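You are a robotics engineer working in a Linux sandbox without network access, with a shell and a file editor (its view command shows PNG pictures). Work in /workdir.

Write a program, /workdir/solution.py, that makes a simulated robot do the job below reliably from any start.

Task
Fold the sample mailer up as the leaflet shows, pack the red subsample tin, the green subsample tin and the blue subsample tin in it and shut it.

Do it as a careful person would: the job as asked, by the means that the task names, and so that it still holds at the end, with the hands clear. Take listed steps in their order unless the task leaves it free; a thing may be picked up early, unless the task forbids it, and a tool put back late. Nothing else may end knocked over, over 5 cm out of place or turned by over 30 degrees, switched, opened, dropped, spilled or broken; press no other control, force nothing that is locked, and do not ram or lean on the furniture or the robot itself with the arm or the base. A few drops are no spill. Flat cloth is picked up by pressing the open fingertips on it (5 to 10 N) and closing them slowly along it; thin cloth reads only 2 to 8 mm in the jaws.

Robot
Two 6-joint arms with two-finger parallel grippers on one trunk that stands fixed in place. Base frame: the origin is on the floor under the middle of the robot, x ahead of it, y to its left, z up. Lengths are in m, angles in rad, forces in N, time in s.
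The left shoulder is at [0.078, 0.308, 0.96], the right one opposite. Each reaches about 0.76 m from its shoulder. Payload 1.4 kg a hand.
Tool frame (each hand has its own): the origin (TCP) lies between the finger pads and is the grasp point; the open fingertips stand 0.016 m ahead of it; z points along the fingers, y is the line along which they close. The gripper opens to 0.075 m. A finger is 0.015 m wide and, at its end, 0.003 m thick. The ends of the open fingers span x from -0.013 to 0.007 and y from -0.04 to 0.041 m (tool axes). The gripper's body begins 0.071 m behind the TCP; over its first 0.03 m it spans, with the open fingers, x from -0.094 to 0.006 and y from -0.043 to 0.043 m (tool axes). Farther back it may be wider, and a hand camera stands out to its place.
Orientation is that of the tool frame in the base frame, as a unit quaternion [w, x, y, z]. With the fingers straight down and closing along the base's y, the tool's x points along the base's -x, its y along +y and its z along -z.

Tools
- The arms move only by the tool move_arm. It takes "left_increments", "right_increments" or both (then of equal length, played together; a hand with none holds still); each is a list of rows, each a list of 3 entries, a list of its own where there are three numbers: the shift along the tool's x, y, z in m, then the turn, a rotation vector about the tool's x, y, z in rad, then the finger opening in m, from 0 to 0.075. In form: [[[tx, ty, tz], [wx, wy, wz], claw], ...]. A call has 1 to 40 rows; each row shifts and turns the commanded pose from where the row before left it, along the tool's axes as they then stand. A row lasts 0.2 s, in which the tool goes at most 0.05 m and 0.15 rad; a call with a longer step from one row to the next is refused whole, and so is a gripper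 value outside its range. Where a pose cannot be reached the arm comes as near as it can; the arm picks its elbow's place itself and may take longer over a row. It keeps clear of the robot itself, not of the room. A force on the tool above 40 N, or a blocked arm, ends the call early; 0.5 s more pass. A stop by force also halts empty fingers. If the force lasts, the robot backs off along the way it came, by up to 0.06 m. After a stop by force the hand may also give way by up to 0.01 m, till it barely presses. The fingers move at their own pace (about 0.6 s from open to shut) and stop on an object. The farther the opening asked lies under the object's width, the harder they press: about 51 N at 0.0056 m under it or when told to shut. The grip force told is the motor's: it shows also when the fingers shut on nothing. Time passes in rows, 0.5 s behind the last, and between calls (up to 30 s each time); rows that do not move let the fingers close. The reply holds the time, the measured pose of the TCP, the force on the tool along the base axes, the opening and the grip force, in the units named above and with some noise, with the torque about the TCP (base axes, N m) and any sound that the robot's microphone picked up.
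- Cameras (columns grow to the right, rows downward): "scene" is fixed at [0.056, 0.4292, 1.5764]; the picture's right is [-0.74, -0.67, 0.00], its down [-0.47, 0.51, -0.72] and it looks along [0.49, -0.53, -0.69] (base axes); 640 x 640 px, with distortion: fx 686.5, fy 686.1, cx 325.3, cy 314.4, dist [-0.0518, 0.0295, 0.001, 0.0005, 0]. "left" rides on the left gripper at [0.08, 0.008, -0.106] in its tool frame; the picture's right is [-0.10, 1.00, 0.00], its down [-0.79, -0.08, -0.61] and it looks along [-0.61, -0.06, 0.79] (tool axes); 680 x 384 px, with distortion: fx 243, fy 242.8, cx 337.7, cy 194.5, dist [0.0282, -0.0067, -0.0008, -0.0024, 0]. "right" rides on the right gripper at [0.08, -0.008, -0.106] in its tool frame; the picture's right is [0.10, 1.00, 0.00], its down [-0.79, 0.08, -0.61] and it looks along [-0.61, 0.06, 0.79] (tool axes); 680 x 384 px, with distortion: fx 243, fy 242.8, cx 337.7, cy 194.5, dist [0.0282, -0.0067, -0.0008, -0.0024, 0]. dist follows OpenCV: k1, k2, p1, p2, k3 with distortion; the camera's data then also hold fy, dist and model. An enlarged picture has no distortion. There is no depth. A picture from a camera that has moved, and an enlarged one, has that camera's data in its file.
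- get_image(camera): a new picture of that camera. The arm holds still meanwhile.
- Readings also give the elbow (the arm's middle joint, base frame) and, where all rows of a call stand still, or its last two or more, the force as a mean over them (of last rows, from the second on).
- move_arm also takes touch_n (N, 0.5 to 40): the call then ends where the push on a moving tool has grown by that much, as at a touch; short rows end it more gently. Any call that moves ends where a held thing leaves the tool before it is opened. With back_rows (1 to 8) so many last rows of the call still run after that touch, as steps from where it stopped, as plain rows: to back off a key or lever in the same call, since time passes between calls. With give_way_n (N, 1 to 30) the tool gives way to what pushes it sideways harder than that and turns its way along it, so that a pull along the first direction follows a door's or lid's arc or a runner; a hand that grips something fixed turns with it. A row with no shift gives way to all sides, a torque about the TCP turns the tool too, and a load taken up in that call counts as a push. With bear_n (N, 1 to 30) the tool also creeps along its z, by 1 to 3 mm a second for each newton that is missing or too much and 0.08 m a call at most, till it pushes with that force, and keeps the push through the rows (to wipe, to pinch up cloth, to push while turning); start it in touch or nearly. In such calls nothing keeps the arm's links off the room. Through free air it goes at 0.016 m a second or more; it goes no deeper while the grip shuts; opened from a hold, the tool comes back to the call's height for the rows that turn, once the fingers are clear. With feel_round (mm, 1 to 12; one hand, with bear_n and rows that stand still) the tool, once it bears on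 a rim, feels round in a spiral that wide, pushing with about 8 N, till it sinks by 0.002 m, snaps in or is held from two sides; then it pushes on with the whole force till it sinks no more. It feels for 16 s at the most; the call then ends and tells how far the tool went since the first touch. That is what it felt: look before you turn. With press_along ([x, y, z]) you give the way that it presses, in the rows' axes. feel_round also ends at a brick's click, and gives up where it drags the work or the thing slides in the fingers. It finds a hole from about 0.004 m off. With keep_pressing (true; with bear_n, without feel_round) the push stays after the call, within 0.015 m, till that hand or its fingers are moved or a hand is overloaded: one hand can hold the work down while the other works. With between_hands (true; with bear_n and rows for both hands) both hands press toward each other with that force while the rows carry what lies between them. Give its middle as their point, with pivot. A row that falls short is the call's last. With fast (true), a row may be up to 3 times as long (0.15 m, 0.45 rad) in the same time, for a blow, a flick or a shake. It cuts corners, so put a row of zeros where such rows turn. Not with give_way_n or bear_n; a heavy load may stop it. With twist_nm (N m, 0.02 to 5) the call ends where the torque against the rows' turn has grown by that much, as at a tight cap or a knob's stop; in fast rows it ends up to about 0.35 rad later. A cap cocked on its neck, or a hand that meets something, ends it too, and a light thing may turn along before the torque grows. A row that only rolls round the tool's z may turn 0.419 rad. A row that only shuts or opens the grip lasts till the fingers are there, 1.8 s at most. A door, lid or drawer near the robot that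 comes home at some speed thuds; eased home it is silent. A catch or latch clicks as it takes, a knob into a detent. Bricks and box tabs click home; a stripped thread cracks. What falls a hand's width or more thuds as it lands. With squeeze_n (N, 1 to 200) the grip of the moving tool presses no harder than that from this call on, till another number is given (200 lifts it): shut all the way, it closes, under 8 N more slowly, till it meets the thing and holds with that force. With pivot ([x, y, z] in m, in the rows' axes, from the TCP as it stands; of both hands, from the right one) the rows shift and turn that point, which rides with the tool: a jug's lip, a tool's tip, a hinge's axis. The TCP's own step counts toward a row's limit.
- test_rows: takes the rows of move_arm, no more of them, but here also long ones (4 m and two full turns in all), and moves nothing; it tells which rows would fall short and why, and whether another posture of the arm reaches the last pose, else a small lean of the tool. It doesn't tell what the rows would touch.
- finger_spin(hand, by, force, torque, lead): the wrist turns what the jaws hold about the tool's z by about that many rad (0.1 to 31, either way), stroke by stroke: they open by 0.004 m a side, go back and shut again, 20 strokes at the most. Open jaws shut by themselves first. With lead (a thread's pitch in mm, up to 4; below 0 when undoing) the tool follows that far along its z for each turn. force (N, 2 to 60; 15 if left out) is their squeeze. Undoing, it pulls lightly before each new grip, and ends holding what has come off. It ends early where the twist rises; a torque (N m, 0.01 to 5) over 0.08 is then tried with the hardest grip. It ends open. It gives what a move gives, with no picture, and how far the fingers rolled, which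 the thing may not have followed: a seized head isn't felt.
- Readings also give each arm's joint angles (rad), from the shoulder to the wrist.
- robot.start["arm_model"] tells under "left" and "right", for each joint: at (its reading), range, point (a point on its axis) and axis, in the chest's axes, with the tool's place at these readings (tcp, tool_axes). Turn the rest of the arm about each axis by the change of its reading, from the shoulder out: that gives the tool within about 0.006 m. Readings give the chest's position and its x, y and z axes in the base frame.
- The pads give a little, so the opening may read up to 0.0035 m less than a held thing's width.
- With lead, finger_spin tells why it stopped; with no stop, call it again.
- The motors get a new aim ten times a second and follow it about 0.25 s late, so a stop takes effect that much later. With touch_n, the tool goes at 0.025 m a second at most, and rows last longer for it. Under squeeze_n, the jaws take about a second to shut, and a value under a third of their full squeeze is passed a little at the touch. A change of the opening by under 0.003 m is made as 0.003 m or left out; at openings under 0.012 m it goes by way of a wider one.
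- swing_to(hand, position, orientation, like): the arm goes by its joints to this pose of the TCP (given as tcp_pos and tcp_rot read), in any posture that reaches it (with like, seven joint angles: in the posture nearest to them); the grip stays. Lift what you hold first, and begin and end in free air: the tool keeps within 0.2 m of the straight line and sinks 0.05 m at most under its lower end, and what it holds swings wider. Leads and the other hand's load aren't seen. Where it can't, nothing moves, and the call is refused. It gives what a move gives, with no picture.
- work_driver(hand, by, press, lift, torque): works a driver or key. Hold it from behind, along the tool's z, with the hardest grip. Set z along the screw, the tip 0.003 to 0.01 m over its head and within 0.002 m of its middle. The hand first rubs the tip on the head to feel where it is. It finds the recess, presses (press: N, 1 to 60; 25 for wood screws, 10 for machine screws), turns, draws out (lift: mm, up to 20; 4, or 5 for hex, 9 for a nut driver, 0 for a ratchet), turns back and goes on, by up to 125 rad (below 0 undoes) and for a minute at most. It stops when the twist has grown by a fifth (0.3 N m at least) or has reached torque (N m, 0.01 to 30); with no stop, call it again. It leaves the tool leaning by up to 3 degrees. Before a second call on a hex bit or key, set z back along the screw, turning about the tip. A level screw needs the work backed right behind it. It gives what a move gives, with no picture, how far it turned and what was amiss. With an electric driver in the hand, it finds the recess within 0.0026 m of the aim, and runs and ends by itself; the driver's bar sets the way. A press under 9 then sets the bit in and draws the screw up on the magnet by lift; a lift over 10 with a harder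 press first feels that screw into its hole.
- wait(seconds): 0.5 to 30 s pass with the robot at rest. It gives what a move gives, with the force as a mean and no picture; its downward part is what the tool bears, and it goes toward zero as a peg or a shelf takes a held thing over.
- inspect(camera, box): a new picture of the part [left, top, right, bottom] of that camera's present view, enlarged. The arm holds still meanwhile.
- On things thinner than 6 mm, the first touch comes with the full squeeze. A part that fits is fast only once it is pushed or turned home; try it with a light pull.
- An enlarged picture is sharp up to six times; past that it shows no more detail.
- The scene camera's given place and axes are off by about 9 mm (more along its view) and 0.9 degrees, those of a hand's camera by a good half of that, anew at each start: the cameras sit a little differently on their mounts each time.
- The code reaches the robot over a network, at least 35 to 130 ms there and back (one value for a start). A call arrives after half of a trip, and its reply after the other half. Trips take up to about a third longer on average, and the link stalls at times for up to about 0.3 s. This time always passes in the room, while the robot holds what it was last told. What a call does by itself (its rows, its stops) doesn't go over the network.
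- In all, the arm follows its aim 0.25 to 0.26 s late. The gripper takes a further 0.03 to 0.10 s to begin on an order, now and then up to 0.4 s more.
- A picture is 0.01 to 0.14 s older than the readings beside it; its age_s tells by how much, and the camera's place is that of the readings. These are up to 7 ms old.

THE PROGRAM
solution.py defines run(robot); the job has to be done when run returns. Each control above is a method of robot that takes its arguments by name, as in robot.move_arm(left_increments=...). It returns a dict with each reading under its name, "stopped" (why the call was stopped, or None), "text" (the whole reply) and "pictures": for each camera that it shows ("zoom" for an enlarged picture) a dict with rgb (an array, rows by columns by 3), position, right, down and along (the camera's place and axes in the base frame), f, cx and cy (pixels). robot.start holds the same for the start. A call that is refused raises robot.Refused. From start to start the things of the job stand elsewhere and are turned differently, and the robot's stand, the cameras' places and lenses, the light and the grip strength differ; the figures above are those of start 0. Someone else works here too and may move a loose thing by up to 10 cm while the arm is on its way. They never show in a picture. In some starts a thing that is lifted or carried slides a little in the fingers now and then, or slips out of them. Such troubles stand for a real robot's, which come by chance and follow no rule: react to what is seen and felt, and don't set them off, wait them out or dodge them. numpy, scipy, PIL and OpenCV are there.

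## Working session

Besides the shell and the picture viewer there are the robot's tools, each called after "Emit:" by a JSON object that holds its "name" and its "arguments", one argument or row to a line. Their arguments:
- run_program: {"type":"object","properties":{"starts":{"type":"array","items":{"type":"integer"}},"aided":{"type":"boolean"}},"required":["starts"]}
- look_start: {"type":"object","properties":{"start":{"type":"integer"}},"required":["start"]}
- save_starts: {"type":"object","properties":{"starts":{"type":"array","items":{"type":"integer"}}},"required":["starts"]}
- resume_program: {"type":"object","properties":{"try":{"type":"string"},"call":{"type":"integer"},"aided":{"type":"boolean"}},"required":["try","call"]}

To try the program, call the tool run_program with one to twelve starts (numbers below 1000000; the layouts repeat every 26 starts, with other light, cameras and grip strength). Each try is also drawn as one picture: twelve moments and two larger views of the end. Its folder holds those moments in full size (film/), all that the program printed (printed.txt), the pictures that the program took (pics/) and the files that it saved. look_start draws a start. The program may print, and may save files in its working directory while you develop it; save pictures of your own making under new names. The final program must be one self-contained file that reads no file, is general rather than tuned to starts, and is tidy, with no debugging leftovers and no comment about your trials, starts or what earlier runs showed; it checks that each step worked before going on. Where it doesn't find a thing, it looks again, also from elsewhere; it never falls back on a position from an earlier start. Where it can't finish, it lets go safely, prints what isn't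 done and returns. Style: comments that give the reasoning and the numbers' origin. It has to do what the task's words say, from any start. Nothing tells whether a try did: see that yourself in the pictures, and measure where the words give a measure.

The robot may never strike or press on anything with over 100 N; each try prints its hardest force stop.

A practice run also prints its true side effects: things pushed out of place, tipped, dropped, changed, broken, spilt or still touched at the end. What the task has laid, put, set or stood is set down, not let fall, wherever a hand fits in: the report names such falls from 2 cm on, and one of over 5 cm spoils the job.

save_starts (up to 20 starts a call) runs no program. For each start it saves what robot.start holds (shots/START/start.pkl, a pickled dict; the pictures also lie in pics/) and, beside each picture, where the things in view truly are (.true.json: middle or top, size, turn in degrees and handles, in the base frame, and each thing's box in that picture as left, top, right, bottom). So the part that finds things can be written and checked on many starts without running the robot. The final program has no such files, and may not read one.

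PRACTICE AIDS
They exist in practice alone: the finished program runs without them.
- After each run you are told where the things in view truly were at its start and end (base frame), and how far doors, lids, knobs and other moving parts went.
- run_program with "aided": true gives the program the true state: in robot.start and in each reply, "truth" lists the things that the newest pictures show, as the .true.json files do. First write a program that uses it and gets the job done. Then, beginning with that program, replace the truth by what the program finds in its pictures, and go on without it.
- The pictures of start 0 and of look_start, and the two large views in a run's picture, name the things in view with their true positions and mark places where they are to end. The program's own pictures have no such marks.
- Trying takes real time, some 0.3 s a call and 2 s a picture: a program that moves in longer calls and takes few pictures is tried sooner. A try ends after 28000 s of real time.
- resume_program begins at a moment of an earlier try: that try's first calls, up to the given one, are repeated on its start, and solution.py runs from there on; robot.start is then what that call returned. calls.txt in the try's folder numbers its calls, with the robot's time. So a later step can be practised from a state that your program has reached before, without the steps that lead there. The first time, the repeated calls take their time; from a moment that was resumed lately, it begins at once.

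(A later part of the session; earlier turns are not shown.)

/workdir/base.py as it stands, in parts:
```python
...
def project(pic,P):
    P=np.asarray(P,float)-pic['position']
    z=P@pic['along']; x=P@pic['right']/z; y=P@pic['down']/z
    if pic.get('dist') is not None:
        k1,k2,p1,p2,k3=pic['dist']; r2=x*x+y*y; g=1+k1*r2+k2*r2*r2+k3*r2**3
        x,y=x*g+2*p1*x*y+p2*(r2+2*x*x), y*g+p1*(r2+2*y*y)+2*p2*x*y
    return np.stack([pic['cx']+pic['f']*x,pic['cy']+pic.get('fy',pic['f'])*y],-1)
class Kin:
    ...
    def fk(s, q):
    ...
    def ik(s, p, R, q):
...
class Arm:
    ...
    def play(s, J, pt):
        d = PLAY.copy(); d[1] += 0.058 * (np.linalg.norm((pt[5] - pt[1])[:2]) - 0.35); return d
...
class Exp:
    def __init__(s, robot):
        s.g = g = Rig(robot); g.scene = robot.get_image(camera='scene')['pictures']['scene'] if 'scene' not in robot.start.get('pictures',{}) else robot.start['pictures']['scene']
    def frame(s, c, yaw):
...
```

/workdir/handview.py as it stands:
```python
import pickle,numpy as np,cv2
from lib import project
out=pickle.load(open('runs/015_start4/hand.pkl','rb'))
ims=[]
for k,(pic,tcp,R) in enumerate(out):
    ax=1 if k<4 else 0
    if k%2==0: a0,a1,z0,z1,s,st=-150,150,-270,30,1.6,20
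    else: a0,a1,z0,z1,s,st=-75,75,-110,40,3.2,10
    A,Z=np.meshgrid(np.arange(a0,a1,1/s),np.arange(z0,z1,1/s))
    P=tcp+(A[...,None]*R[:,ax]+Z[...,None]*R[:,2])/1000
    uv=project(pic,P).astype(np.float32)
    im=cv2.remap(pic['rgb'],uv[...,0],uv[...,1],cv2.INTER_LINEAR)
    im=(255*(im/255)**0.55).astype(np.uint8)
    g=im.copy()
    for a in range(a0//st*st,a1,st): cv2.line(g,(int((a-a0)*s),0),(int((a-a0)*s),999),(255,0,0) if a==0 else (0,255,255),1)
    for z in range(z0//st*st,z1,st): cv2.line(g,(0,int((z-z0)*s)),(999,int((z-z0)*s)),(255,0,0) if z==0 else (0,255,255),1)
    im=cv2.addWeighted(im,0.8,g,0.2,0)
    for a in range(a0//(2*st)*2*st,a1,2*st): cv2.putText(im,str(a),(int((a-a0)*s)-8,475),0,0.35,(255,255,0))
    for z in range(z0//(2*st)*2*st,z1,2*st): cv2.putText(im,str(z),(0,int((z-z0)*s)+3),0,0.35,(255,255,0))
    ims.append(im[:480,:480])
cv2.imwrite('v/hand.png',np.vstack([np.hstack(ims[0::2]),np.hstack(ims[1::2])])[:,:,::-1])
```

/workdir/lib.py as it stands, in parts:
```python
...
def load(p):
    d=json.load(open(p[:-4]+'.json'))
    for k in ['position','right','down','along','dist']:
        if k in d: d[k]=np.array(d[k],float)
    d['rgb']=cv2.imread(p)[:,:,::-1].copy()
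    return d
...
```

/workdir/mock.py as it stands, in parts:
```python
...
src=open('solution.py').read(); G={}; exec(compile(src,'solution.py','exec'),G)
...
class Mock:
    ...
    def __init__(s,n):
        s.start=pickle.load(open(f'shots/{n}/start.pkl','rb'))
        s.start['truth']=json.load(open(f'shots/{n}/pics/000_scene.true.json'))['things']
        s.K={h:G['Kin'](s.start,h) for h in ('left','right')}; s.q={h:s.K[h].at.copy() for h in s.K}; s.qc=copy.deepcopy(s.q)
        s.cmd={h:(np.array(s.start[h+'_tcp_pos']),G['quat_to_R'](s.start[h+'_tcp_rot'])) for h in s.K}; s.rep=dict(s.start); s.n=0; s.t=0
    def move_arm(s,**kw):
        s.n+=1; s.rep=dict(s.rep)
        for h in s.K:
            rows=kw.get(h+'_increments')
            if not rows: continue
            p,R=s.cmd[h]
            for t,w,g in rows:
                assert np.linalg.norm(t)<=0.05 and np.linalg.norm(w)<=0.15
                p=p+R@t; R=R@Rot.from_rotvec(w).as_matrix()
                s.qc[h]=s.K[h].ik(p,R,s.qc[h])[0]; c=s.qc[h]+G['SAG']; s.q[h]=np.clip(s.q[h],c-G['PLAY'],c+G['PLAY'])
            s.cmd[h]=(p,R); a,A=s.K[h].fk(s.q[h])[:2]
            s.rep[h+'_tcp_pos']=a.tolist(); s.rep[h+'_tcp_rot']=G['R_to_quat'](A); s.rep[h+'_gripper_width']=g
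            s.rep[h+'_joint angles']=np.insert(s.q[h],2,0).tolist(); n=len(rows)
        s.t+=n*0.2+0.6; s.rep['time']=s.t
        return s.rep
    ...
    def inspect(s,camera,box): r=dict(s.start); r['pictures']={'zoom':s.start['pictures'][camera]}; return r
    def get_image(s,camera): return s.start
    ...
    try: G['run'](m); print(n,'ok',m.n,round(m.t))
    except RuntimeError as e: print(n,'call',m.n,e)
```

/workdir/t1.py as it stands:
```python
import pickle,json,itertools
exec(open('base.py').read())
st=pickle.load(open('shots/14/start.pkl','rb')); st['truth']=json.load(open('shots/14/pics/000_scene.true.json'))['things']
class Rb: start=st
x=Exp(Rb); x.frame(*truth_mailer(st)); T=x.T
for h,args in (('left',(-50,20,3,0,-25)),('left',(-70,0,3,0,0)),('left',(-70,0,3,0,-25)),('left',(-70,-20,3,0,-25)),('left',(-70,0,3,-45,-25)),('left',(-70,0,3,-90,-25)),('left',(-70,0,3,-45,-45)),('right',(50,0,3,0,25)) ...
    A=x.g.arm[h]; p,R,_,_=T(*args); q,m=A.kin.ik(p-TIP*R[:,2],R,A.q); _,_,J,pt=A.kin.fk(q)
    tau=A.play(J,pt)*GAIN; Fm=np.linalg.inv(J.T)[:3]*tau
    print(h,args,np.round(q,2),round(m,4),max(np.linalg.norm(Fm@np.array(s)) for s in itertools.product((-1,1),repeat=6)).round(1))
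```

View /workdir/v/m.png

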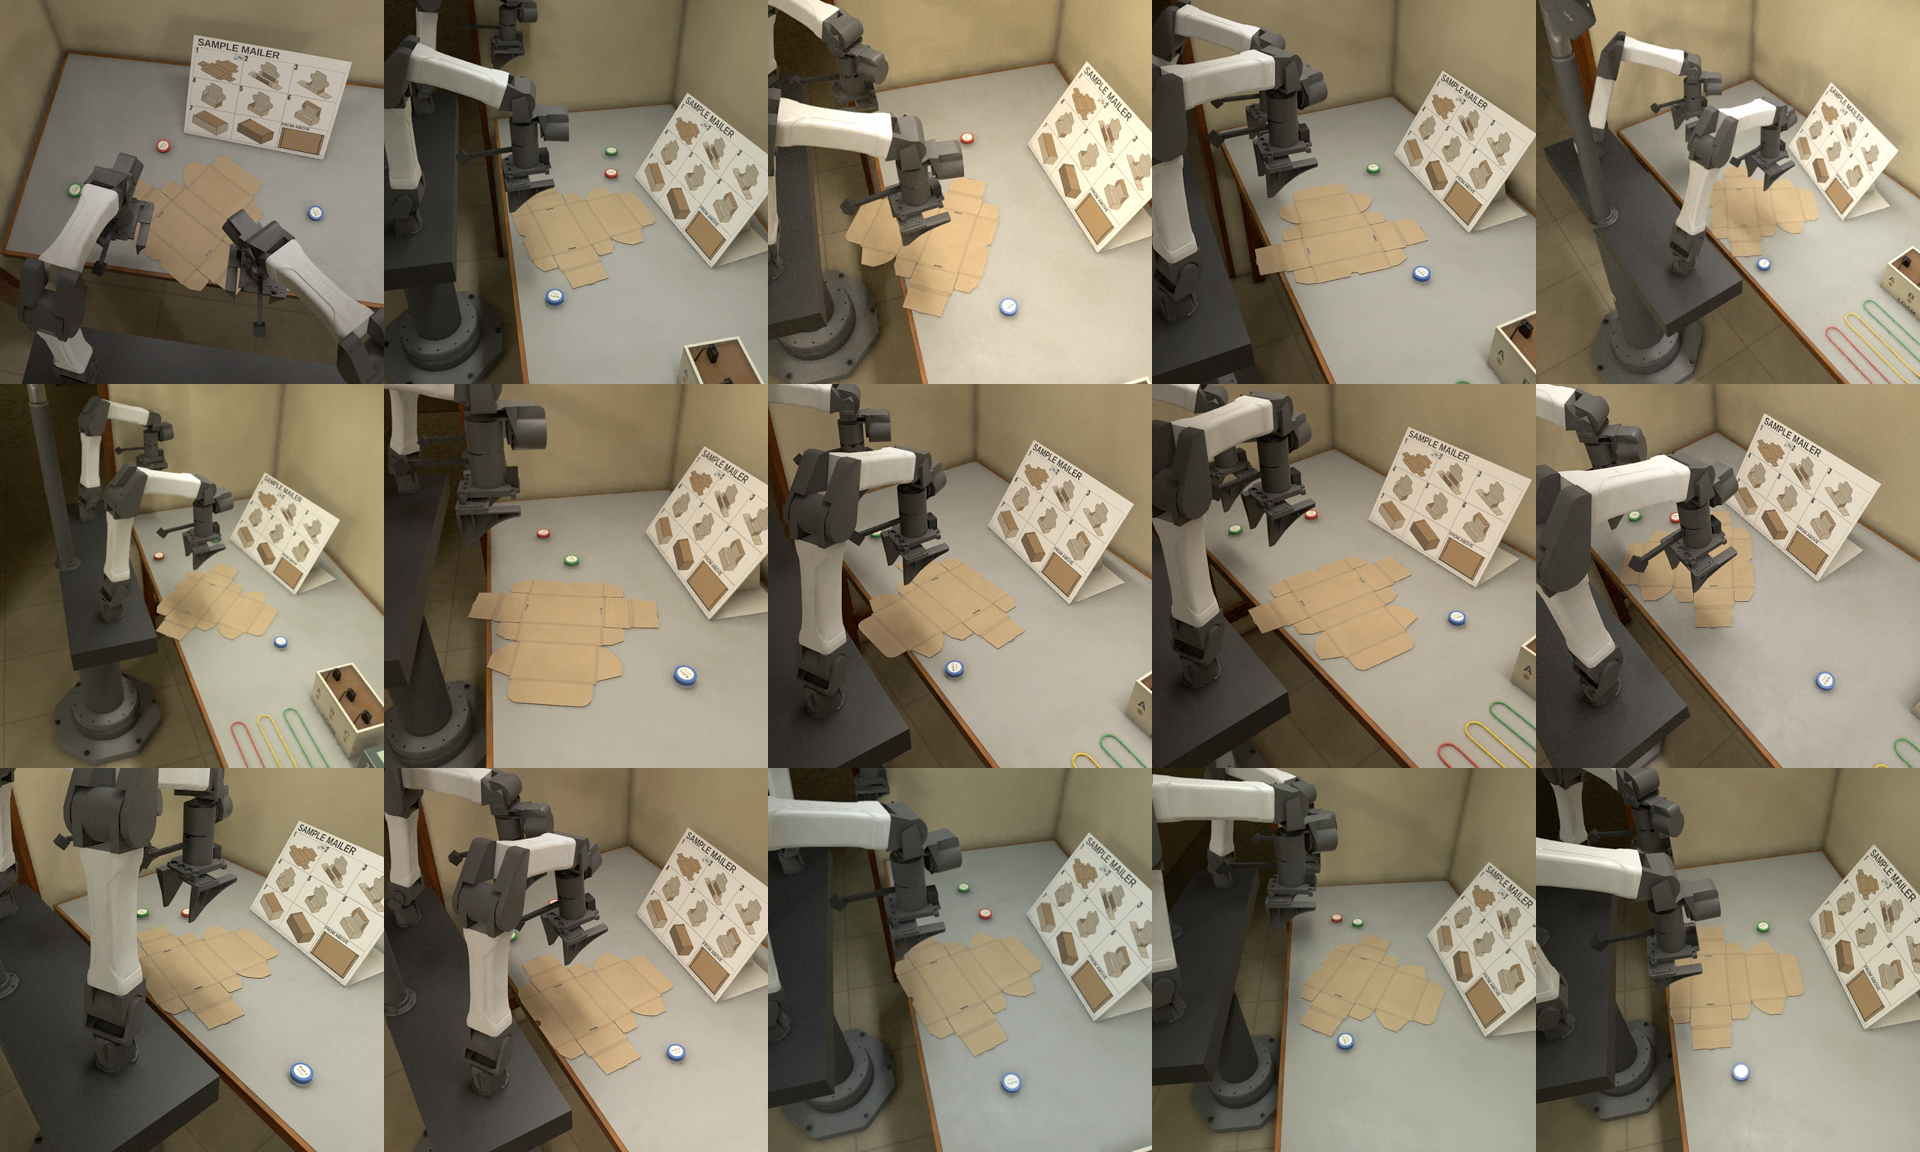

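```bash
cd /workdir; mkdir -p old src; mv fit1.py fit2.py fit3.py geo.py kin.py rect.py handview.py t1.py old/; cp base.py old/base_v1.py
cat > src/a_arm.py <<'E'
import math

import cv2
import numpy as np
from scipy.spatial.transform import Rotation

HANDS = ("left", "right")
TABLE = 0.740                        # height of the table top (m)
TIP = 0.016                          # the fingertips stand this far ahead of the TCP (m)
DOWN = np.diag([-1.0, 1.0, -1.0])    # fingers straight down, closing along the base's y
UP = np.array([0.0, 0.0, 1.0])


class Trouble(Exception):
    """A step cannot be done, or did not work."""


class OutOfReach(Trouble):
    """A pose lies beyond the arm's joints. Nothing has moved."""


def turn(vector):
    """Rotation matrix of a rotation vector (rad)."""
    return cv2.Rodrigues(np.asarray(vector, float))[0]


def rot(axis, degrees):
    """Rotation matrix about 'x', 'y', 'z' or a unit vector."""
    axis = np.eye(3)["xyz".index(axis)] if isinstance(axis, str) else np.asarray(axis, float)
    return turn(axis * math.radians(degrees))


def rotvec(matrix):
    return Rotation.from_matrix(matrix).as_rotvec()


def skew(vector):
    """The matrix that takes the cross product with this vector from the left."""
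    x, y, z = vector
    return np.array([[0, -z, y], [z, 0, -x], [-y, x, 0]])


def unit(vector):
    return vector / np.linalg.norm(vector, axis=-1, keepdims=True)


def wrap(degrees):
    return (degrees + 180) % 360 - 180


# ---------------------------------------------------------------- the arms

# Measured on this type of arm, per joint from the shoulder out.
PLAY = np.array([7.3, 24.0, 18.9, 21.0, 17.0, 16.0]) * 1e-3     # friction leaves a joint this far short (rad)
SAG = np.array([-0.9, 4.4, 0.9, 2.5, -1.3, -2.2]) * 1e-3        # its steady offset from the command (rad)
GAIN = np.array([80.0, 80.0, 80.0, 10.0, 10.0, 10.0])           # motor stiffness (N m / rad)
FLEX = np.radians([0.06, 0.051, 0.073, 0.41, 0.44, 0.4])        # give behind the encoder (rad / N m)
BACKLASH = np.radians([-0.157, -0.112, -0.029, -0.038, -0.093, -0.046])

# What differs anew each time, with its spread: six joint zeros, the camera's
# shift and turn on its mount, and the shift and turn of the arm's foot.
CAL_SPREAD = np.r_[0.02, 0.02, 0.02, 0.07, 0.03, 0.04, [0.008] * 3, [0.008] * 3,
                   0.015, 0.006, 0.006, 0.006, 0.015, 0.002]


class Aim:
    """Where a hand is to be: the point between its fingertips, its axes, its
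    opening, and the force that it is to put on what it touches."""

    def __init__(self, tip, axes, opening, push=(0, 0, 0)):
        self.tip, self.axes, self.opening = np.array(tip, float), axes, opening
        self.push = np.array(push, float)

    def but(self, **changes):
        return Aim(**{**vars(self), **changes})

    def toward(self, other, share):
        return Aim(self.tip + share * (other.tip - self.tip),
                   self.axes @ turn(share * rotvec(self.axes.T @ other.axes)),
                   self.opening + share * (other.opening - self.opening),
                   self.push + share * (other.push - self.push))


class Arm:
    """One arm: its kinematics as read, and the corrections that give its true pose."""

    JOINTS = [0, 1, 3, 4, 5, 6]     # the third entry of the readings is a fixed dummy

    def __init__(self, start, hand):
        self.hand = hand
        self.side = 1 if hand == "right" else -1
        model = start["arm_model"][hand]
        chest, origin = np.array(start["chest axes"], float).T, np.array(start["chest position"])
        self.zero = np.array(model["at"])[self.JOINTS]
        self.low, self.high = np.array(model["range"])[self.JOINTS].T
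        self.points = np.array(model["point"])[self.JOINTS] @ chest.T + origin
        self.joint_axes = unit(np.array(model["axis"])[self.JOINTS] @ chest.T)
        self.tcp0 = chest @ model["tcp"] + origin
        self.axes0 = Rotation.from_matrix(chest @ np.array(model["tool_axes"]).T).as_matrix()
        self.foot = self.points[0]
        self.cal = np.zeros(18)
        self.lead = np.zeros(6)     # side of its play on which each joint lies, -1 to 1
        self.load = np.zeros(6)     # joint torques that the intended push takes
        self.read(start)
        self.rest_here(self.width)

    def chain(self, q):
        """TCP, tool axes, Jacobian and joint points of the ideal arm."""
        R, shift = np.eye(3), np.zeros(3)
        axes, points = np.empty((6, 3)), np.empty((6, 3))
        for i in range(6):
            axes[i], points[i] = R @ self.joint_axes[i], R @ self.points[i] + shift
            R = R @ turn(self.joint_axes[i] * (q[i] - self.zero[i]))
            shift = points[i] - R @ self.points[i]
        tcp = R @ self.tcp0 + shift
        return tcp, R @ self.axes0, np.vstack([np.cross(axes, tcp - points).T, axes.T]), points

    def solve(self, tcp, axes, q):
        """Joint angles of the ideal arm for a pose, starting from q, and the miss (m)."""
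        q = np.array(q, float)
        for _ in range(30):
            at, now, jacobian, _ = self.chain(q)
            error = np.r_[tcp - at, 0.2 * rotvec(axes @ now.T)]
            if np.linalg.norm(error) < 1e-5:
                break
            jacobian[3:] *= 0.2
            step = np.linalg.solve(jacobian.T @ jacobian + 1e-5 * np.eye(6), jacobian.T @ error)
            q = np.clip(q + step * min(1, 0.4 / np.abs(step).max()), self.low - 0.1, self.high + 0.1)
        return q, np.linalg.norm(error)

    def bend(self, q):
        """True minus read joint angles: zeros, backlash, and flex under weight and push."""
        tcp, axes, jacobian, points = self.chain(q)
        centres = np.array([points[1], points[1:3].mean(0), points[2:4].mean(0), points[4], points[5],
                            tcp + axes @ [-0.035, 0, -0.09]])
        mass = np.array([0, 1.2, 1.0, 0.4, 0.4, 0.7])       # rough link masses (kg)
        moment = np.cumsum((mass[:, None] * centres)[::-1], 0)[::-1] - np.cumsum(mass[::-1])[::-1, None] * points
        weight = (np.cross(moment, -9.81 * UP) * jacobian[3:].T).sum(1)
        return self.cal[:6] + BACKLASH * self.lead + FLEX * (weight - self.load)

    def place(self, q_true):
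        """True fingertip point and tool axes for true joint angles."""
        tcp, axes, _, _ = self.chain(q_true)
        tilt = turn(self.cal[15:])
        return tilt @ (tcp + TIP * axes[:, 2] - self.foot) + self.foot + self.cal[12:15], tilt @ axes

    def posture(self, aim, q, margin=0.04):
        """Read joint angles that truly bring the hand to an aim."""
        back = turn(-self.cal[15:])
        axes = back @ aim.axes
        tcp = back @ (aim.tip - self.foot - self.cal[12:15]) + self.foot - TIP * axes[:, 2]
        q, miss = self.solve(tcp, axes, q + self.cal[:6])
        q -= self.bend(q)
        # Near a straight elbow the motors read their own friction as a force stop.
        if miss > 0.001 or q[2] < 0.45 or (q < self.low + margin).any() or (q > self.high - margin).any():
            raise OutOfReach(f"the {self.hand} hand cannot reach {np.round(aim.tip, 3)}")
        return q

    def reaches(self, aims, margin=0.06):
        q = self.q
        try:
            for aim in aims:
                q = self.posture(aim, q, margin)
        except OutOfReach:
            return False
        return True

    def read(self, reply):
        w, x, y, z = reply[self.hand + "_tcp_rot"]
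        self.read_pose = np.array(reply[self.hand + "_tcp_pos"]), Rotation.from_quat([x, y, z, w]).as_matrix()
        self.q_read = self.solve(*self.read_pose, np.array(reply[self.hand + "_joint angles"])[self.JOINTS])[0]
        self.width = reply[self.hand + "_gripper_width"]
        self.grip = reply[self.hand + "_gripper_force"]
        self.force = np.array(reply[self.hand + "_ft_force"])
        self.tip, self.axes = self.place(self.q_read + self.bend(self.q_read))

    def rest_here(self, opening):
        """Take the present pose as command and aim, as the robot does after a stop."""
        self.command, self.q = self.read_pose, self.q_read.copy()
        self.aim = Aim(self.tip, self.axes, opening)

    def command_for(self, aim):
        """The pose to command so that the soft joints come to rest at the aim.

        Each joint is led by its play in the direction in which it moves, and
        by the deflection that the wanted push takes.
        """
        q = self.posture(aim, self.q)
        _, axes, jacobian, points = self.chain(q)
        self.lead = np.clip(self.lead + (q - self.q) * 8 / PLAY, -1, 1)
        self.load = jacobian.T @ np.r_[aim.push, np.cross(TIP * axes[:, 2], aim.push)]
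        self.q, self.aim = q, aim
        self.play = PLAY.copy()     # the shoulder's friction grows with the reach
        self.play[1] += 0.058 * (np.linalg.norm((points[5] - points[1])[:2]) - 0.35)
        return self.chain(q + self.lead * self.play - SAG + self.load / GAIN)[:2]

    def nudge(self):
        """A command that takes the joints that stuck short of the aim the rest of the way."""
        error = self.q - self.q_read
        way = np.sign(error)
        centre = self.q - SAG + self.load / GAIN
        now = self.solve(*self.command, self.q)[0]
        held = way * (now - centre + error)
        new = np.where(np.abs(error) > np.r_[1, 1, 1, 3, 3, 5] * 1e-3,
                       centre + way * np.maximum(0.9 * self.play, held), now)
        self.lead = np.clip((new - centre) / self.play, -1, 1)
        return self.chain(new)[:2]


class Rig:
    """Moves both arms through aims given in true coordinates."""

    def __init__(self, robot):
        self.robot = robot
        self.arms = {hand: Arm(robot.start, hand) for hand in HANDS}

    def send(self, poses, **options):
        """Play commanded poses (per hand a list of TCP, axes, opening). Returns why it stopped, or None."""
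        rows, ends = {hand: [] for hand in poses}, {hand: [] for hand in poses}
        now = {hand: self.arms[hand].command for hand in poses}
        for step in zip(*poses.values()):
            step = dict(zip(poses, step))
            spin = {hand: rotvec(now[hand][1].T @ step[hand][1]) for hand in poses}
            parts = max(math.ceil(max(np.linalg.norm(step[hand][0] - now[hand][0]) / 0.049,
                                      np.linalg.norm(spin[hand]) / 0.148, 1)) for hand in poses)
            for hand, (tcp, _, opening) in step.items():
                shift = (tcp - now[hand][0]) / parts
                for _ in range(parts):
                    at, axes = now[hand]
                    rows[hand].append([(axes.T @ shift).tolist(), (spin[hand] / parts).tolist(),
                                       float(np.clip(opening, 0, 0.075))])
                    now[hand] = at + shift, axes @ turn(spin[hand] / parts)
                    ends[hand].append(now[hand])
        for first in range(0, len(next(iter(rows.values()))), 40):
            reply = self.robot.move_arm(**{hand + "_increments": rows[hand][first:first + 40] for hand in rows},
                                        **options)
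            for hand in rows:
                self.arms[hand].command = ends[hand][first:first + 40][-1]
            for arm in self.arms.values():
                arm.read(reply)
            for key in reply:
                if "out of reach" in key:
                    raise Trouble(key + str(reply[key]))
            if reply["stopped"]:
                log("STOPPED", reply["stopped"])
                for hand in rows:
                    self.arms[hand].rest_here(self.arms[hand].aim.opening)
                return reply["stopped"]
        return None

    def move(self, paths, step=0.03, swing=0.12, hold=0, **options):
        """Go through each hand's aims in straight lines, the hands in step."""
        paths = {hand: path if isinstance(path, list) else [path] for hand, path in paths.items()}
        before = {hand: dict(vars(self.arms[hand])) for hand in paths}
        poses = {hand: [] for hand in paths}
        try:
            for i in range(max(map(len, paths.values()))):
                legs = {hand: (self.arms[hand].aim, path[min(i, len(path) - 1)]) for hand, path in paths.items()}
                count = max(math.ceil(max(np.linalg.norm(b.tip - a.tip) / step,
                                          np.linalg.norm(rotvec(a.axes.T @ b.axes)) / swing,
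                                          np.linalg.norm(b.push - a.push) / 2.5, 1) - 1e-6) for a, b in legs.values())
                for hand, (a, b) in legs.items():
                    for k in range(1, count + 1):
                        aim = a.toward(b, k / count)
                        poses[hand].append(self.arms[hand].command_for(aim) + (aim.opening,))
        except OutOfReach:
            for hand in paths:
                vars(self.arms[hand]).update(before[hand])
            raise
        return self.send({hand: path + path[-1:] * hold for hand, path in poses.items()}, **options)

    def travel(self, goals, hold=0):
        """Go to far aims through free air, joint by joint, which never runs into a joint's end."""
        paths = {}
        ends = {hand: self.arms[hand].posture(goal, self.arms[hand].q) for hand, goal in goals.items()}
        count = max(math.ceil(np.abs((ends[hand] - self.arms[hand].q) / [0.1, 0.1, 0.12, 0.13, 0.12, 0.12]).max())
                    for hand in goals)
        for hand, goal in goals.items():
            arm = self.arms[hand]
            between = [arm.q + (ends[hand] - arm.q) * k / count for k in range(1, count)]
            paths[hand] = [Aim(*arm.place(q + arm.bend(q)), goal.opening) for q in between] + [goal]
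        return self.move(paths, step=0.1, swing=0.3, hold=hold)

    def settle(self, *hands):
        """Take up what friction has left of the way to the aim, to about a millimetre."""
        for _ in range(2):
            arms = [self.arms[hand] for hand in hands]
            poses = {arm.hand: [arm.nudge() + (arm.aim.opening,)] for arm in arms
                     if np.linalg.norm(arm.tip - arm.aim.tip) > 0.001}
            if poses:
                self.send(poses)
E
cat > src/b_cal.py <<'E'


# ---------------------------------------------------------------- pictures

class View:
    """A picture with its camera's place and axes (columns: right, down, along)."""

    def __init__(self, picture):
        self.picture = picture
        self.rgb = cv2.GaussianBlur(picture["rgb"].astype(np.float32), (0, 0), 0.7)
        self.place = np.array(picture["position"], float)
        self.axes = Rotation.from_matrix(np.array([picture[k] for k in ("right", "down", "along")]).T).as_matrix()

    def project(self, points, place=None, axes=None):
        """Pixels of points, and whether the picture shows them."""
        pic = self.picture
        local = (points - (self.place if place is None else place)) @ (self.axes if axes is None else axes)
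        ahead = local[..., 2] > 0.45 * np.linalg.norm(local, axis=-1)     # the lens model holds to 63 degrees
        x, y = (local[..., i] / np.where(ahead, local[..., 2], 1) for i in (0, 1))
        k1, k2, p1, p2, k3 = pic.get("dist", (0, 0, 0, 0, 0))
        r2 = x * x + y * y
        gain = 1 + r2 * (k1 + r2 * (k2 + r2 * k3))
        x, y = x * gain + 2 * p1 * x * y + p2 * (r2 + 2 * x * x), y * gain + p1 * (r2 + 2 * y * y) + 2 * p2 * x * y
        pixels = np.stack([pic["cx"] + pic["f"] * x, pic["cy"] + pic.get("fy", pic["f"]) * y], -1)
        inside = ((pixels > 3) & (pixels < np.array(self.rgb.shape[1::-1]) - 4)).all(-1)
        return pixels, ahead & inside

    def sample(self, pixels):
        pixels = pixels.astype(np.float32)
        return cv2.remap(self.rgb, pixels[..., 0], pixels[..., 1], cv2.INTER_LINEAR, borderMode=cv2.BORDER_REPLICATE)


# Straight cut edges of the flat blank's right half (mm), card on their left hand.
FLAT_EDGES = [[(10.7, -109.3), (90, -109.3)],
              [(91, -107.3), (112.5, -105.7), (136.7, -91.5), (136.7, -58.5)],
              [(137, -52.7), (151.8, -52.7)], [(153, -48.5), (213.7, -46), (213.7, -10)],
              [(213.7, 10), (213.7, 46), (153, 48.5)], [(151.8, 52.7), (137, 52.7)],
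              [(136.7, 58.5), (136.7, 91.5), (112.5, 105.7), (100, 106.6)],
              [(106.4, 123.6), (115.4, 132.1), (130.2, 154.2), (130.2, 185.7), (83, 201.7)],
              [(76.7, 210), (76.7, 238)], [(55, 260), (0, 260)],
              [(84, -11), (84, 11)], [(88.7, 11), (88.7, -11)]]
CARD = 0.0028       # thickness of the card (m)


def edge_points(lines, spacing=4.0):
    """Points along polylines and their mirror images, with the outward normals (mm)."""
    points, normals = [], []
    for line in lines:
        for a, b in zip(np.array(line[:-1], float), np.array(line[1:], float)):
            length, along = np.linalg.norm(b - a), unit(b - a)
            count = max(1, int((length - 3) / spacing))
            for share in (np.arange(count) + 0.5) / count:
                points.append(a + along * (1.5 + share * (length - 3)))
                normals.append((along[1], -along[0]))
    return [np.r_[a, np.array(a) * [-1, 1]] for a in (points, normals)]


def locate_camera(view, centre, yaw, guess=None, reaches=(24, 16, 10, 6, 4, 3, 3)):
    """Correct a camera's pose until the flat blank's edges lie on those in its picture.

    Returns the shift and turn, their information matrix and the count of edge points that agree.
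    """
    points, normals = edge_points(FLAT_EDGES)
    frame = rot("z", yaw)
    points = np.c_[points / 1000, np.full(len(points), CARD)] @ frame.T + centre
    normals = np.c_[normals, np.zeros(len(normals))] @ frame.T
    x = np.zeros(6) if guess is None else guess.copy()
    prior = np.diag(np.r_[[0.02] * 3, [0.08] * 3] ** -2.0)

    def shown(where, x):
        return view.project(where, view.place + x[:3], turn(x[3:]) @ view.axes)

    for reach in reaches:
        # Where the cut face shows, the edge is as vague as that face is wide.
        sight = view.place + x[:3] - points
        face = np.clip((sight * normals).sum(1) / sight[:, 2], 0, 9)
        where = points - np.outer(face > 0, UP * CARD / 2)
        pixels, good = shown(where, x)
        tangent = unit(shown(where + 1e-4 * np.cross(UP, normals), x)[0] - pixels + 1e-12)
        across = tangent[:, ::-1] * [1, -1]
        scale = ((shown(where + 1e-3 * normals, x)[0] - pixels) * across).sum(1)
        across *= np.sign(scale)[:, None]
        offsets = np.arange(-reach - 2, reach + 2.01, 0.5)
        colour = view.sample(pixels[:, None] + offsets[:, None] * across[:, None])
        bright, brown = colour.sum(2), colour[..., 0] - colour[..., 2]
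        hand = (bright < 150) & (brown < 0.07 * bright + 3)
        hand = cv2.dilate(hand.astype(np.uint8), np.ones((1, 11))) > 0
        fall = (brown[:, :-4] - brown[:, 4:]) * ~hand[:, 2:-2] * (brown > 0.1 * bright)[:, :-4]
        fall = fall * np.exp(-0.5 * (offsets[2:-2] / (1.2 * reach)) ** 2)
        peak, each = fall[:, 1:-1].argmax(1) + 1, np.arange(len(fall))
        a, b, c = (fall[each, peak + i] for i in (-1, 0, 1))
        found = offsets[2:-2][peak] + 0.25 * (a - c) / np.minimum(a - 2 * b + c, -1e-6)
        good &= (b > 10) & (b >= a) & (b >= c)
        jacobian = np.stack([((shown(where, x + d)[0] - pixels) * across).sum(1) for d in np.eye(6) * 1e-5], 1) / 1e-5
        sigma = np.hypot(0.3, 0.7 * face * np.abs(scale))
        coarse, change = reach / 4 * (reach > 3), np.zeros(6)
        for _ in range(8):
            miss = found - jacobian @ change
            weight = 0.3 * good / (sigma ** 2 + coarse ** 2 / 2) / (1 + (miss / np.hypot(2 * sigma, coarse)) ** 2) ** 2
            information = jacobian.T @ (jacobian * weight[:, None])
            change = np.linalg.solve(information + prior, jacobian.T @ (weight * found) - prior @ x)
        x += change
    return x, information + prior, int((good & (np.abs(found - jacobian @ change) < 2.5 * sigma)).sum())


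class Sight:
    """A hand camera's picture with the state of its arm."""

    def __init__(self, robot, arm):
        self.arm, self.view = arm, View(robot.get_image(camera=arm.hand)["pictures"][arm.hand])
        self.q = arm.q_read + arm.bend(arm.q_read) - arm.cal[:6]
        tcp, axes = arm.read_pose
        self.mount = axes.T @ (self.view.place - tcp) - [0, 0, TIP], axes.T @ self.view.axes
        self.update()

    def update(self):
        """Put the view where the arm's present calibration says it was."""
        cal = self.arm.cal
        self.tip, axes = self.arm.place(self.q + cal[:6])
        self.view.place = self.tip + axes @ (self.mount[0] + cal[6:9])
        self.view.axes = axes @ turn(cal[9:12]) @ self.mount[1]


def calibration_slopes(arm, q, mount):
    """How the camera's pose, taken about the fingertips, changes with the 18 calibration values."""
    tcp, axes, jacobian, _ = arm.chain(q)
    slopes = np.zeros((6, 18))
    slopes[:, :6] = jacobian
    slopes[:3, :6] -= skew(TIP * axes[:, 2]) @ jacobian[3:]
    slopes[:3, 6:9] = slopes[3:, 9:12] = axes
    slopes[:3, 9:12] = skew(axes @ mount) @ axes
    slopes[:3, 12:15] = slopes[3:, 15:] = np.eye(3)
    slopes[:3, 15:] = -skew(tcp + TIP * axes[:, 2] - arm.foot)
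    return slopes


POSE_NOISE = np.r_[[0.0005] * 3, [0.0017] * 3]      # what the arm model leaves unexplained (m, rad)


def calibrate(arms, batches):
    """Fit both arms' calibration and the blank's poses to camera poses measured against the blank.

    Each batch is a dict of the blank's centre and yaw while it lay still, and the sights of it.
    """
    size = 36 + 3 * len(batches)
    prior = np.r_[CAL_SPREAD, CAL_SPREAD, [0.05, 0.05, 0.2] * len(batches)] ** -2.0
    if ANCHOR: prior[36:39] = 1e10
    for _ in range(6):
        normal = np.diag(prior)
        right_side = -prior * np.r_[arms["left"].cal, arms["right"].cal, np.zeros(size - 36)]
        for number, batch in enumerate(batches):
            frame = rot("z", batch["yaw"])
            for sight in batch["sights"]:
                sight.update()
                arm, lever = sight.arm, sight.tip - sight.view.place
                spin = rotvec(frame @ sight.seen[1] @ sight.view.axes.T)
                miss = np.r_[frame @ sight.seen[0] + batch["centre"] - sight.view.place + np.cross(spin, lever), spin]
                slopes = np.zeros((6, size))
                first = 18 * HANDS.index(arm.hand)
                slopes[:, first:first + 18] = calibration_slopes(arm, sight.q + arm.cal[:6], sight.mount[0])
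                first = 36 + 3 * number
                slopes[0, first] = slopes[1, first + 1] = slopes[5, first + 2] = -1
                slopes[:3, first + 2] = -np.cross(UP, sight.tip - batch["centre"])
                carry = np.block([[np.eye(3), -skew(lever)], [np.zeros((3, 3)), np.eye(3)]])
                weight = np.linalg.inv(carry @ sight.spread @ carry.T + np.diag(POSE_NOISE ** 2))
                sight.miss = math.sqrt(miss @ weight @ miss / 6)
                weight /= 1 + (sight.miss / 3) ** 2
                normal += slopes.T @ weight @ slopes
                right_side += slopes.T @ weight @ miss
        change = np.linalg.solve(normal, right_side)
        arms["left"].cal += change[:18]
        arms["right"].cal += change[18:36]
        for batch, (dx, dy, spin) in zip(batches, change[36:].reshape(-1, 3)):
            batch["centre"] = batch["centre"] + [dx, dy, 0]
            batch["yaw"] += math.degrees(spin)
    for arm in arms.values():
        arm.tip, arm.axes = arm.place(arm.q_read + arm.bend(arm.q_read))
        arm.aim = Aim(*arm.place(arm.q + arm.bend(arm.q)), arm.aim.opening)


def measure_against_blank(sight, batch):
    """Add a sight to the batch if the flat blank's outline is found in it."""
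    guesses = [np.zeros(6)] + [np.r_[0, 0, 0, 0.06 * axis] for axis in np.r_[np.eye(3), -np.eye(3)]]
    x, information, count = max((locate_camera(sight.view, batch["centre"], batch["yaw"], guess)
                                 for guess in guesses), key=lambda fit: fit[2])
    if count < 70:
        return False
    frame = rot("z", batch["yaw"])
    sight.seen = frame.T @ (sight.view.place + x[:3] - batch["centre"]), frame.T @ turn(x[3:]) @ sight.view.axes
    sight.spread = np.linalg.inv(information)
    batch["sights"].append(sight)
    return True


CAMERA_AT = np.array([0.08, 0, -0.122])     # the hand camera, from the fingertips, in tool axes (m)
CAMERA_LOOKS = np.array([-0.61, 0, 0.79])


def calibration_aims(arm, target, count, taken, lowest):
    """Poses that look at the target and between them tell most about the arm's calibration."""
    random = np.random.default_rng(len(taken))
    candidates = []
    for _ in range(600):
        axes = (rot("x", arm.side * random.uniform(-10, 45)) @ rot("y", random.uniform(-35, 25))
                @ rot("z", arm.side * random.uniform(-50, 120)) @ DOWN)
        looks = axes @ CAMERA_LOOKS
        if looks[2] > -0.5:
            continue
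        camera = target + np.r_[random.uniform(-0.09, 0.09, 2), 0] - looks * random.uniform(0.2, 0.36)
        aim = Aim(camera - axes @ CAMERA_AT, axes, 0.0)
        # Stay ahead of the robot's own shelf, above the tins and on this arm's side.
        if not (TABLE + lowest < aim.tip[2] < TABLE + lowest + 0.1 and camera[2] > TABLE + 0.1
                and camera[0] > 0.25 and aim.tip[0] > 0.25 and arm.side * aim.tip[1] < 0.08):
            continue
        try:
            q = arm.posture(aim, arm.q, 0.12)
        except OutOfReach:
            continue
        candidates.append((aim, q, calibration_slopes(arm, q, CAMERA_AT) / POSE_NOISE[:, None]))
        if len(candidates) == 60:
            break
    known = np.diag(CAL_SPREAD ** -2.0)
    for q in taken:
        slopes = calibration_slopes(arm, q, CAMERA_AT) / POSE_NOISE[:, None]
        known += slopes.T @ slopes
    chosen = []
    while candidates and len(chosen) < count:
        chosen.append(candidates.pop(int(np.argmax([np.linalg.slogdet(known + s.T @ s)[1] for _, _, s in candidates]))))
        known += chosen[-1][2].T @ chosen[-1][2]
    return [aim for aim, q, _ in sorted(chosen, key=lambda candidate: arm.side * -candidate[1][5])]
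E
cat > src/dev.py <<'E'


import pickle, json, os
ANCHOR = True
def log(*a):
    with open('log.txt','a') as f: print(*a,file=f)
def things(rep): return rep['truth'] if isinstance(rep['truth'], list) else rep['truth']['things']
def truth_mailer(rep):
    T={t['name']:t for t in things(rep)}
    if 'sample mailer' not in T: return None
    t=T['sample mailer']; c=np.array(t['centre']); yaw=t['yaw']
    ys=[]
    for n,x in T.items():
        if n.endswith(('outer wall','front wall','back wall')):
            a=x['axis']; ys.append(math.degrees(math.atan2(a[1],a[0])))
    if ys: yaw=yaw+np.clip(np.mean([(y-yaw+45)%90-45 for y in ys]),-.5,.5)
    c[2]=TABLE
    return c,yaw
def angles(rep):
    o = []
    for t in things(rep):
        if t['name'] == 'sample mailer': o.insert(0, f"M{np.round(np.array(t['centre'])*1000).astype(int).tolist()} {t['yaw']:.0f} t{t.get('tilt')}")
        elif 'now' in t and abs(t['now']) > 1.5: o.append(''.join(w[0] for w in t['name'].split()[2:]) + f"={t['now']:.0f}")
    return ' '.join(o[:1]+sorted(o[1:]))
class Exp:
    def __init__(s, robot, n=None):
        s.robot=robot; s.g=Rig(robot); s.scene=View(robot.start['pictures']['scene']); s.frame(*truth_mailer(robot.start))
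        f=f'/workdir/cal/{n}.pkl'
        if n is not None and os.path.exists(f):
            for h,c in pickle.load(open(f,'rb')).items():
                A=s.g.arms[h]; A.cal=c; A.read(robot.start); A.rest_here(A.width)
    def calibrate(s):
        g=s.g; batch=dict(centre=s.c.copy(),yaw=s.yaw,sights=[])
        g.travel({h:s.home(h) for h in HANDS})
        for h in HANDS:
            A=g.arms[h]
            for aim in calibration_aims(A,s.W(0,40,0),10,[],0.06):
                g.travel({h:aim},hold=1); measure_against_blank(Sight(s.robot,A),batch)
            g.travel({h:s.home(h)})
        calibrate(g.arms,[batch]); log('miss',np.round([x.miss for x in batch['sights']],1))
        for h in HANDS: log(h,np.round(g.arms[h].cal*np.r_[[57.3]*6,[1e3]*3,[57.3]*3,[1e3]*3,[57.3]*3],1).tolist())
        pickle.dump({h:g.arms[h].cal for h in HANDS},open('cal.pkl','wb'))
    def home(s,h): return Aim([0.32,-0.36*s.g.arms[h].side,0.92],DOWN,0.0)
    def frame(s, c, yaw):
        s.c=np.array(c,float); s.yaw=yaw; s.M=rot('z',yaw); s.RD=rot('z',yaw+90)@DOWN
    def W(s,u,v,z): return s.c + s.M@np.array([u,v,z])/1000
    def T(s,u,v,z,yaw=0,tu=0,tv=0,w=0.0,F=(0,0,0),f=0,wc=None):
        """tip at u,v,z; yaw about vertical; then lean: body towards +u by tu, towards +v by tv"""
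        R=rot(s.M[:,0],-tv)@rot(s.M[:,1],tu)@rot('z',yaw)@s.RD
        return Aim(s.W(u,v,z)-f*w/2000*R[:,1],R,(w if wc is None else wc)/1000,s.M@np.array(F,float))
    def move(s,L=None,R=None,**kw): return s.g.move({h:p for h,p in (('left',L),('right',R)) if p is not None},**kw)
    def travel(s,L=None,R=None,**kw): return s.g.travel({h:p for h,p in (('left',L),('right',R)) if p is not None},**kw)
    def show(s, tag='', hands='lr'):
        f = lambda a, n=1: ' '.join(f'{x:.{n}f}' for x in a)
        o=tag
        for h in HANDS:
            if h[0] not in hands: continue
            a = s.g.arms[h]
            o+=f" | {h[0]} e[{f((a.tip-a.aim.tip)@s.M*1000,0)}] w{a.width*1000:.1f} g{a.grip:.0f} F[{f(a.force@s.M,0)}]"
        return o
    def zoom(s,P,size):
        pic=s.scene.picture; uv=s.scene.project(P)[0]; r=min(size/2*pic['f']/((P-s.scene.place)@s.scene.axes[:,2]),319)
        u=min(max(uv[0],r),639-r); v=min(max(uv[1],r),639-r)
        return s.robot.inspect(camera='scene',box=[int(u-r),int(v-r),int(u-r)+int(2*r),int(v-r)+int(2*r)])
    def look(s,tag,hands='lr',P=(0,0,40),size=0.36,update=False):
        r=s.zoom(s.W(*P),size); log(s.show(tag,hands),'|',angles(r))
        s.ang={''.join(w[0] for w in t['name'].split()[2:]):t['now'] for t in things(r) if 'now' in t}
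        if update and truth_mailer(r): s.frame(*truth_mailer(r))
        return r
E
cat > mk.sh <<'E'
cat src/a_arm.py src/b_cal.py src/dev.py e.py > solution.py
E
cat > e.py <<'E'
def run(robot):
    x=Exp(robot); x.calibrate()
E
python3 - <<'E'
s=open('/workdir/mock.py').read()
s=s.replace("G['Kin'](s.start,h)","G['Arm'](s.start,h)").replace(".at.copy()",".zero.copy()").replace("G['quat_to_R'](s.start[h+'_tcp_rot'])","s.K[h].read_pose[1]").replace(".ik(",".solve(").replace(".fk(",".chain(").replace("G['R_to_quat'](A)","Rot.from_matrix(A).as_quat()[[3,0,1,2]].tolist()").replace("except RuntimeError as e: print(n,'call',m.n,e)","except G['Trouble'] as e:\n        import traceback; print(n,'call',m.n,e,[f.lineno-src[:src.index('def run(')].count('\\n') for f in traceback.extract_tb(e.__traceback__) if f.name=='run'])")
open('/workdir/mock.py','w').write(s)
E
sh mk.sh; mkdir -p cal; time python3 mock.py 14,2,3,15; rm -f cal.pkl
```

```text
14 ok 23 63
2 ok 23 65
3 ok 23 70
15 ok 23 65
real	0m10.254s
user	0m10.198s
sys	0m0.183s
```

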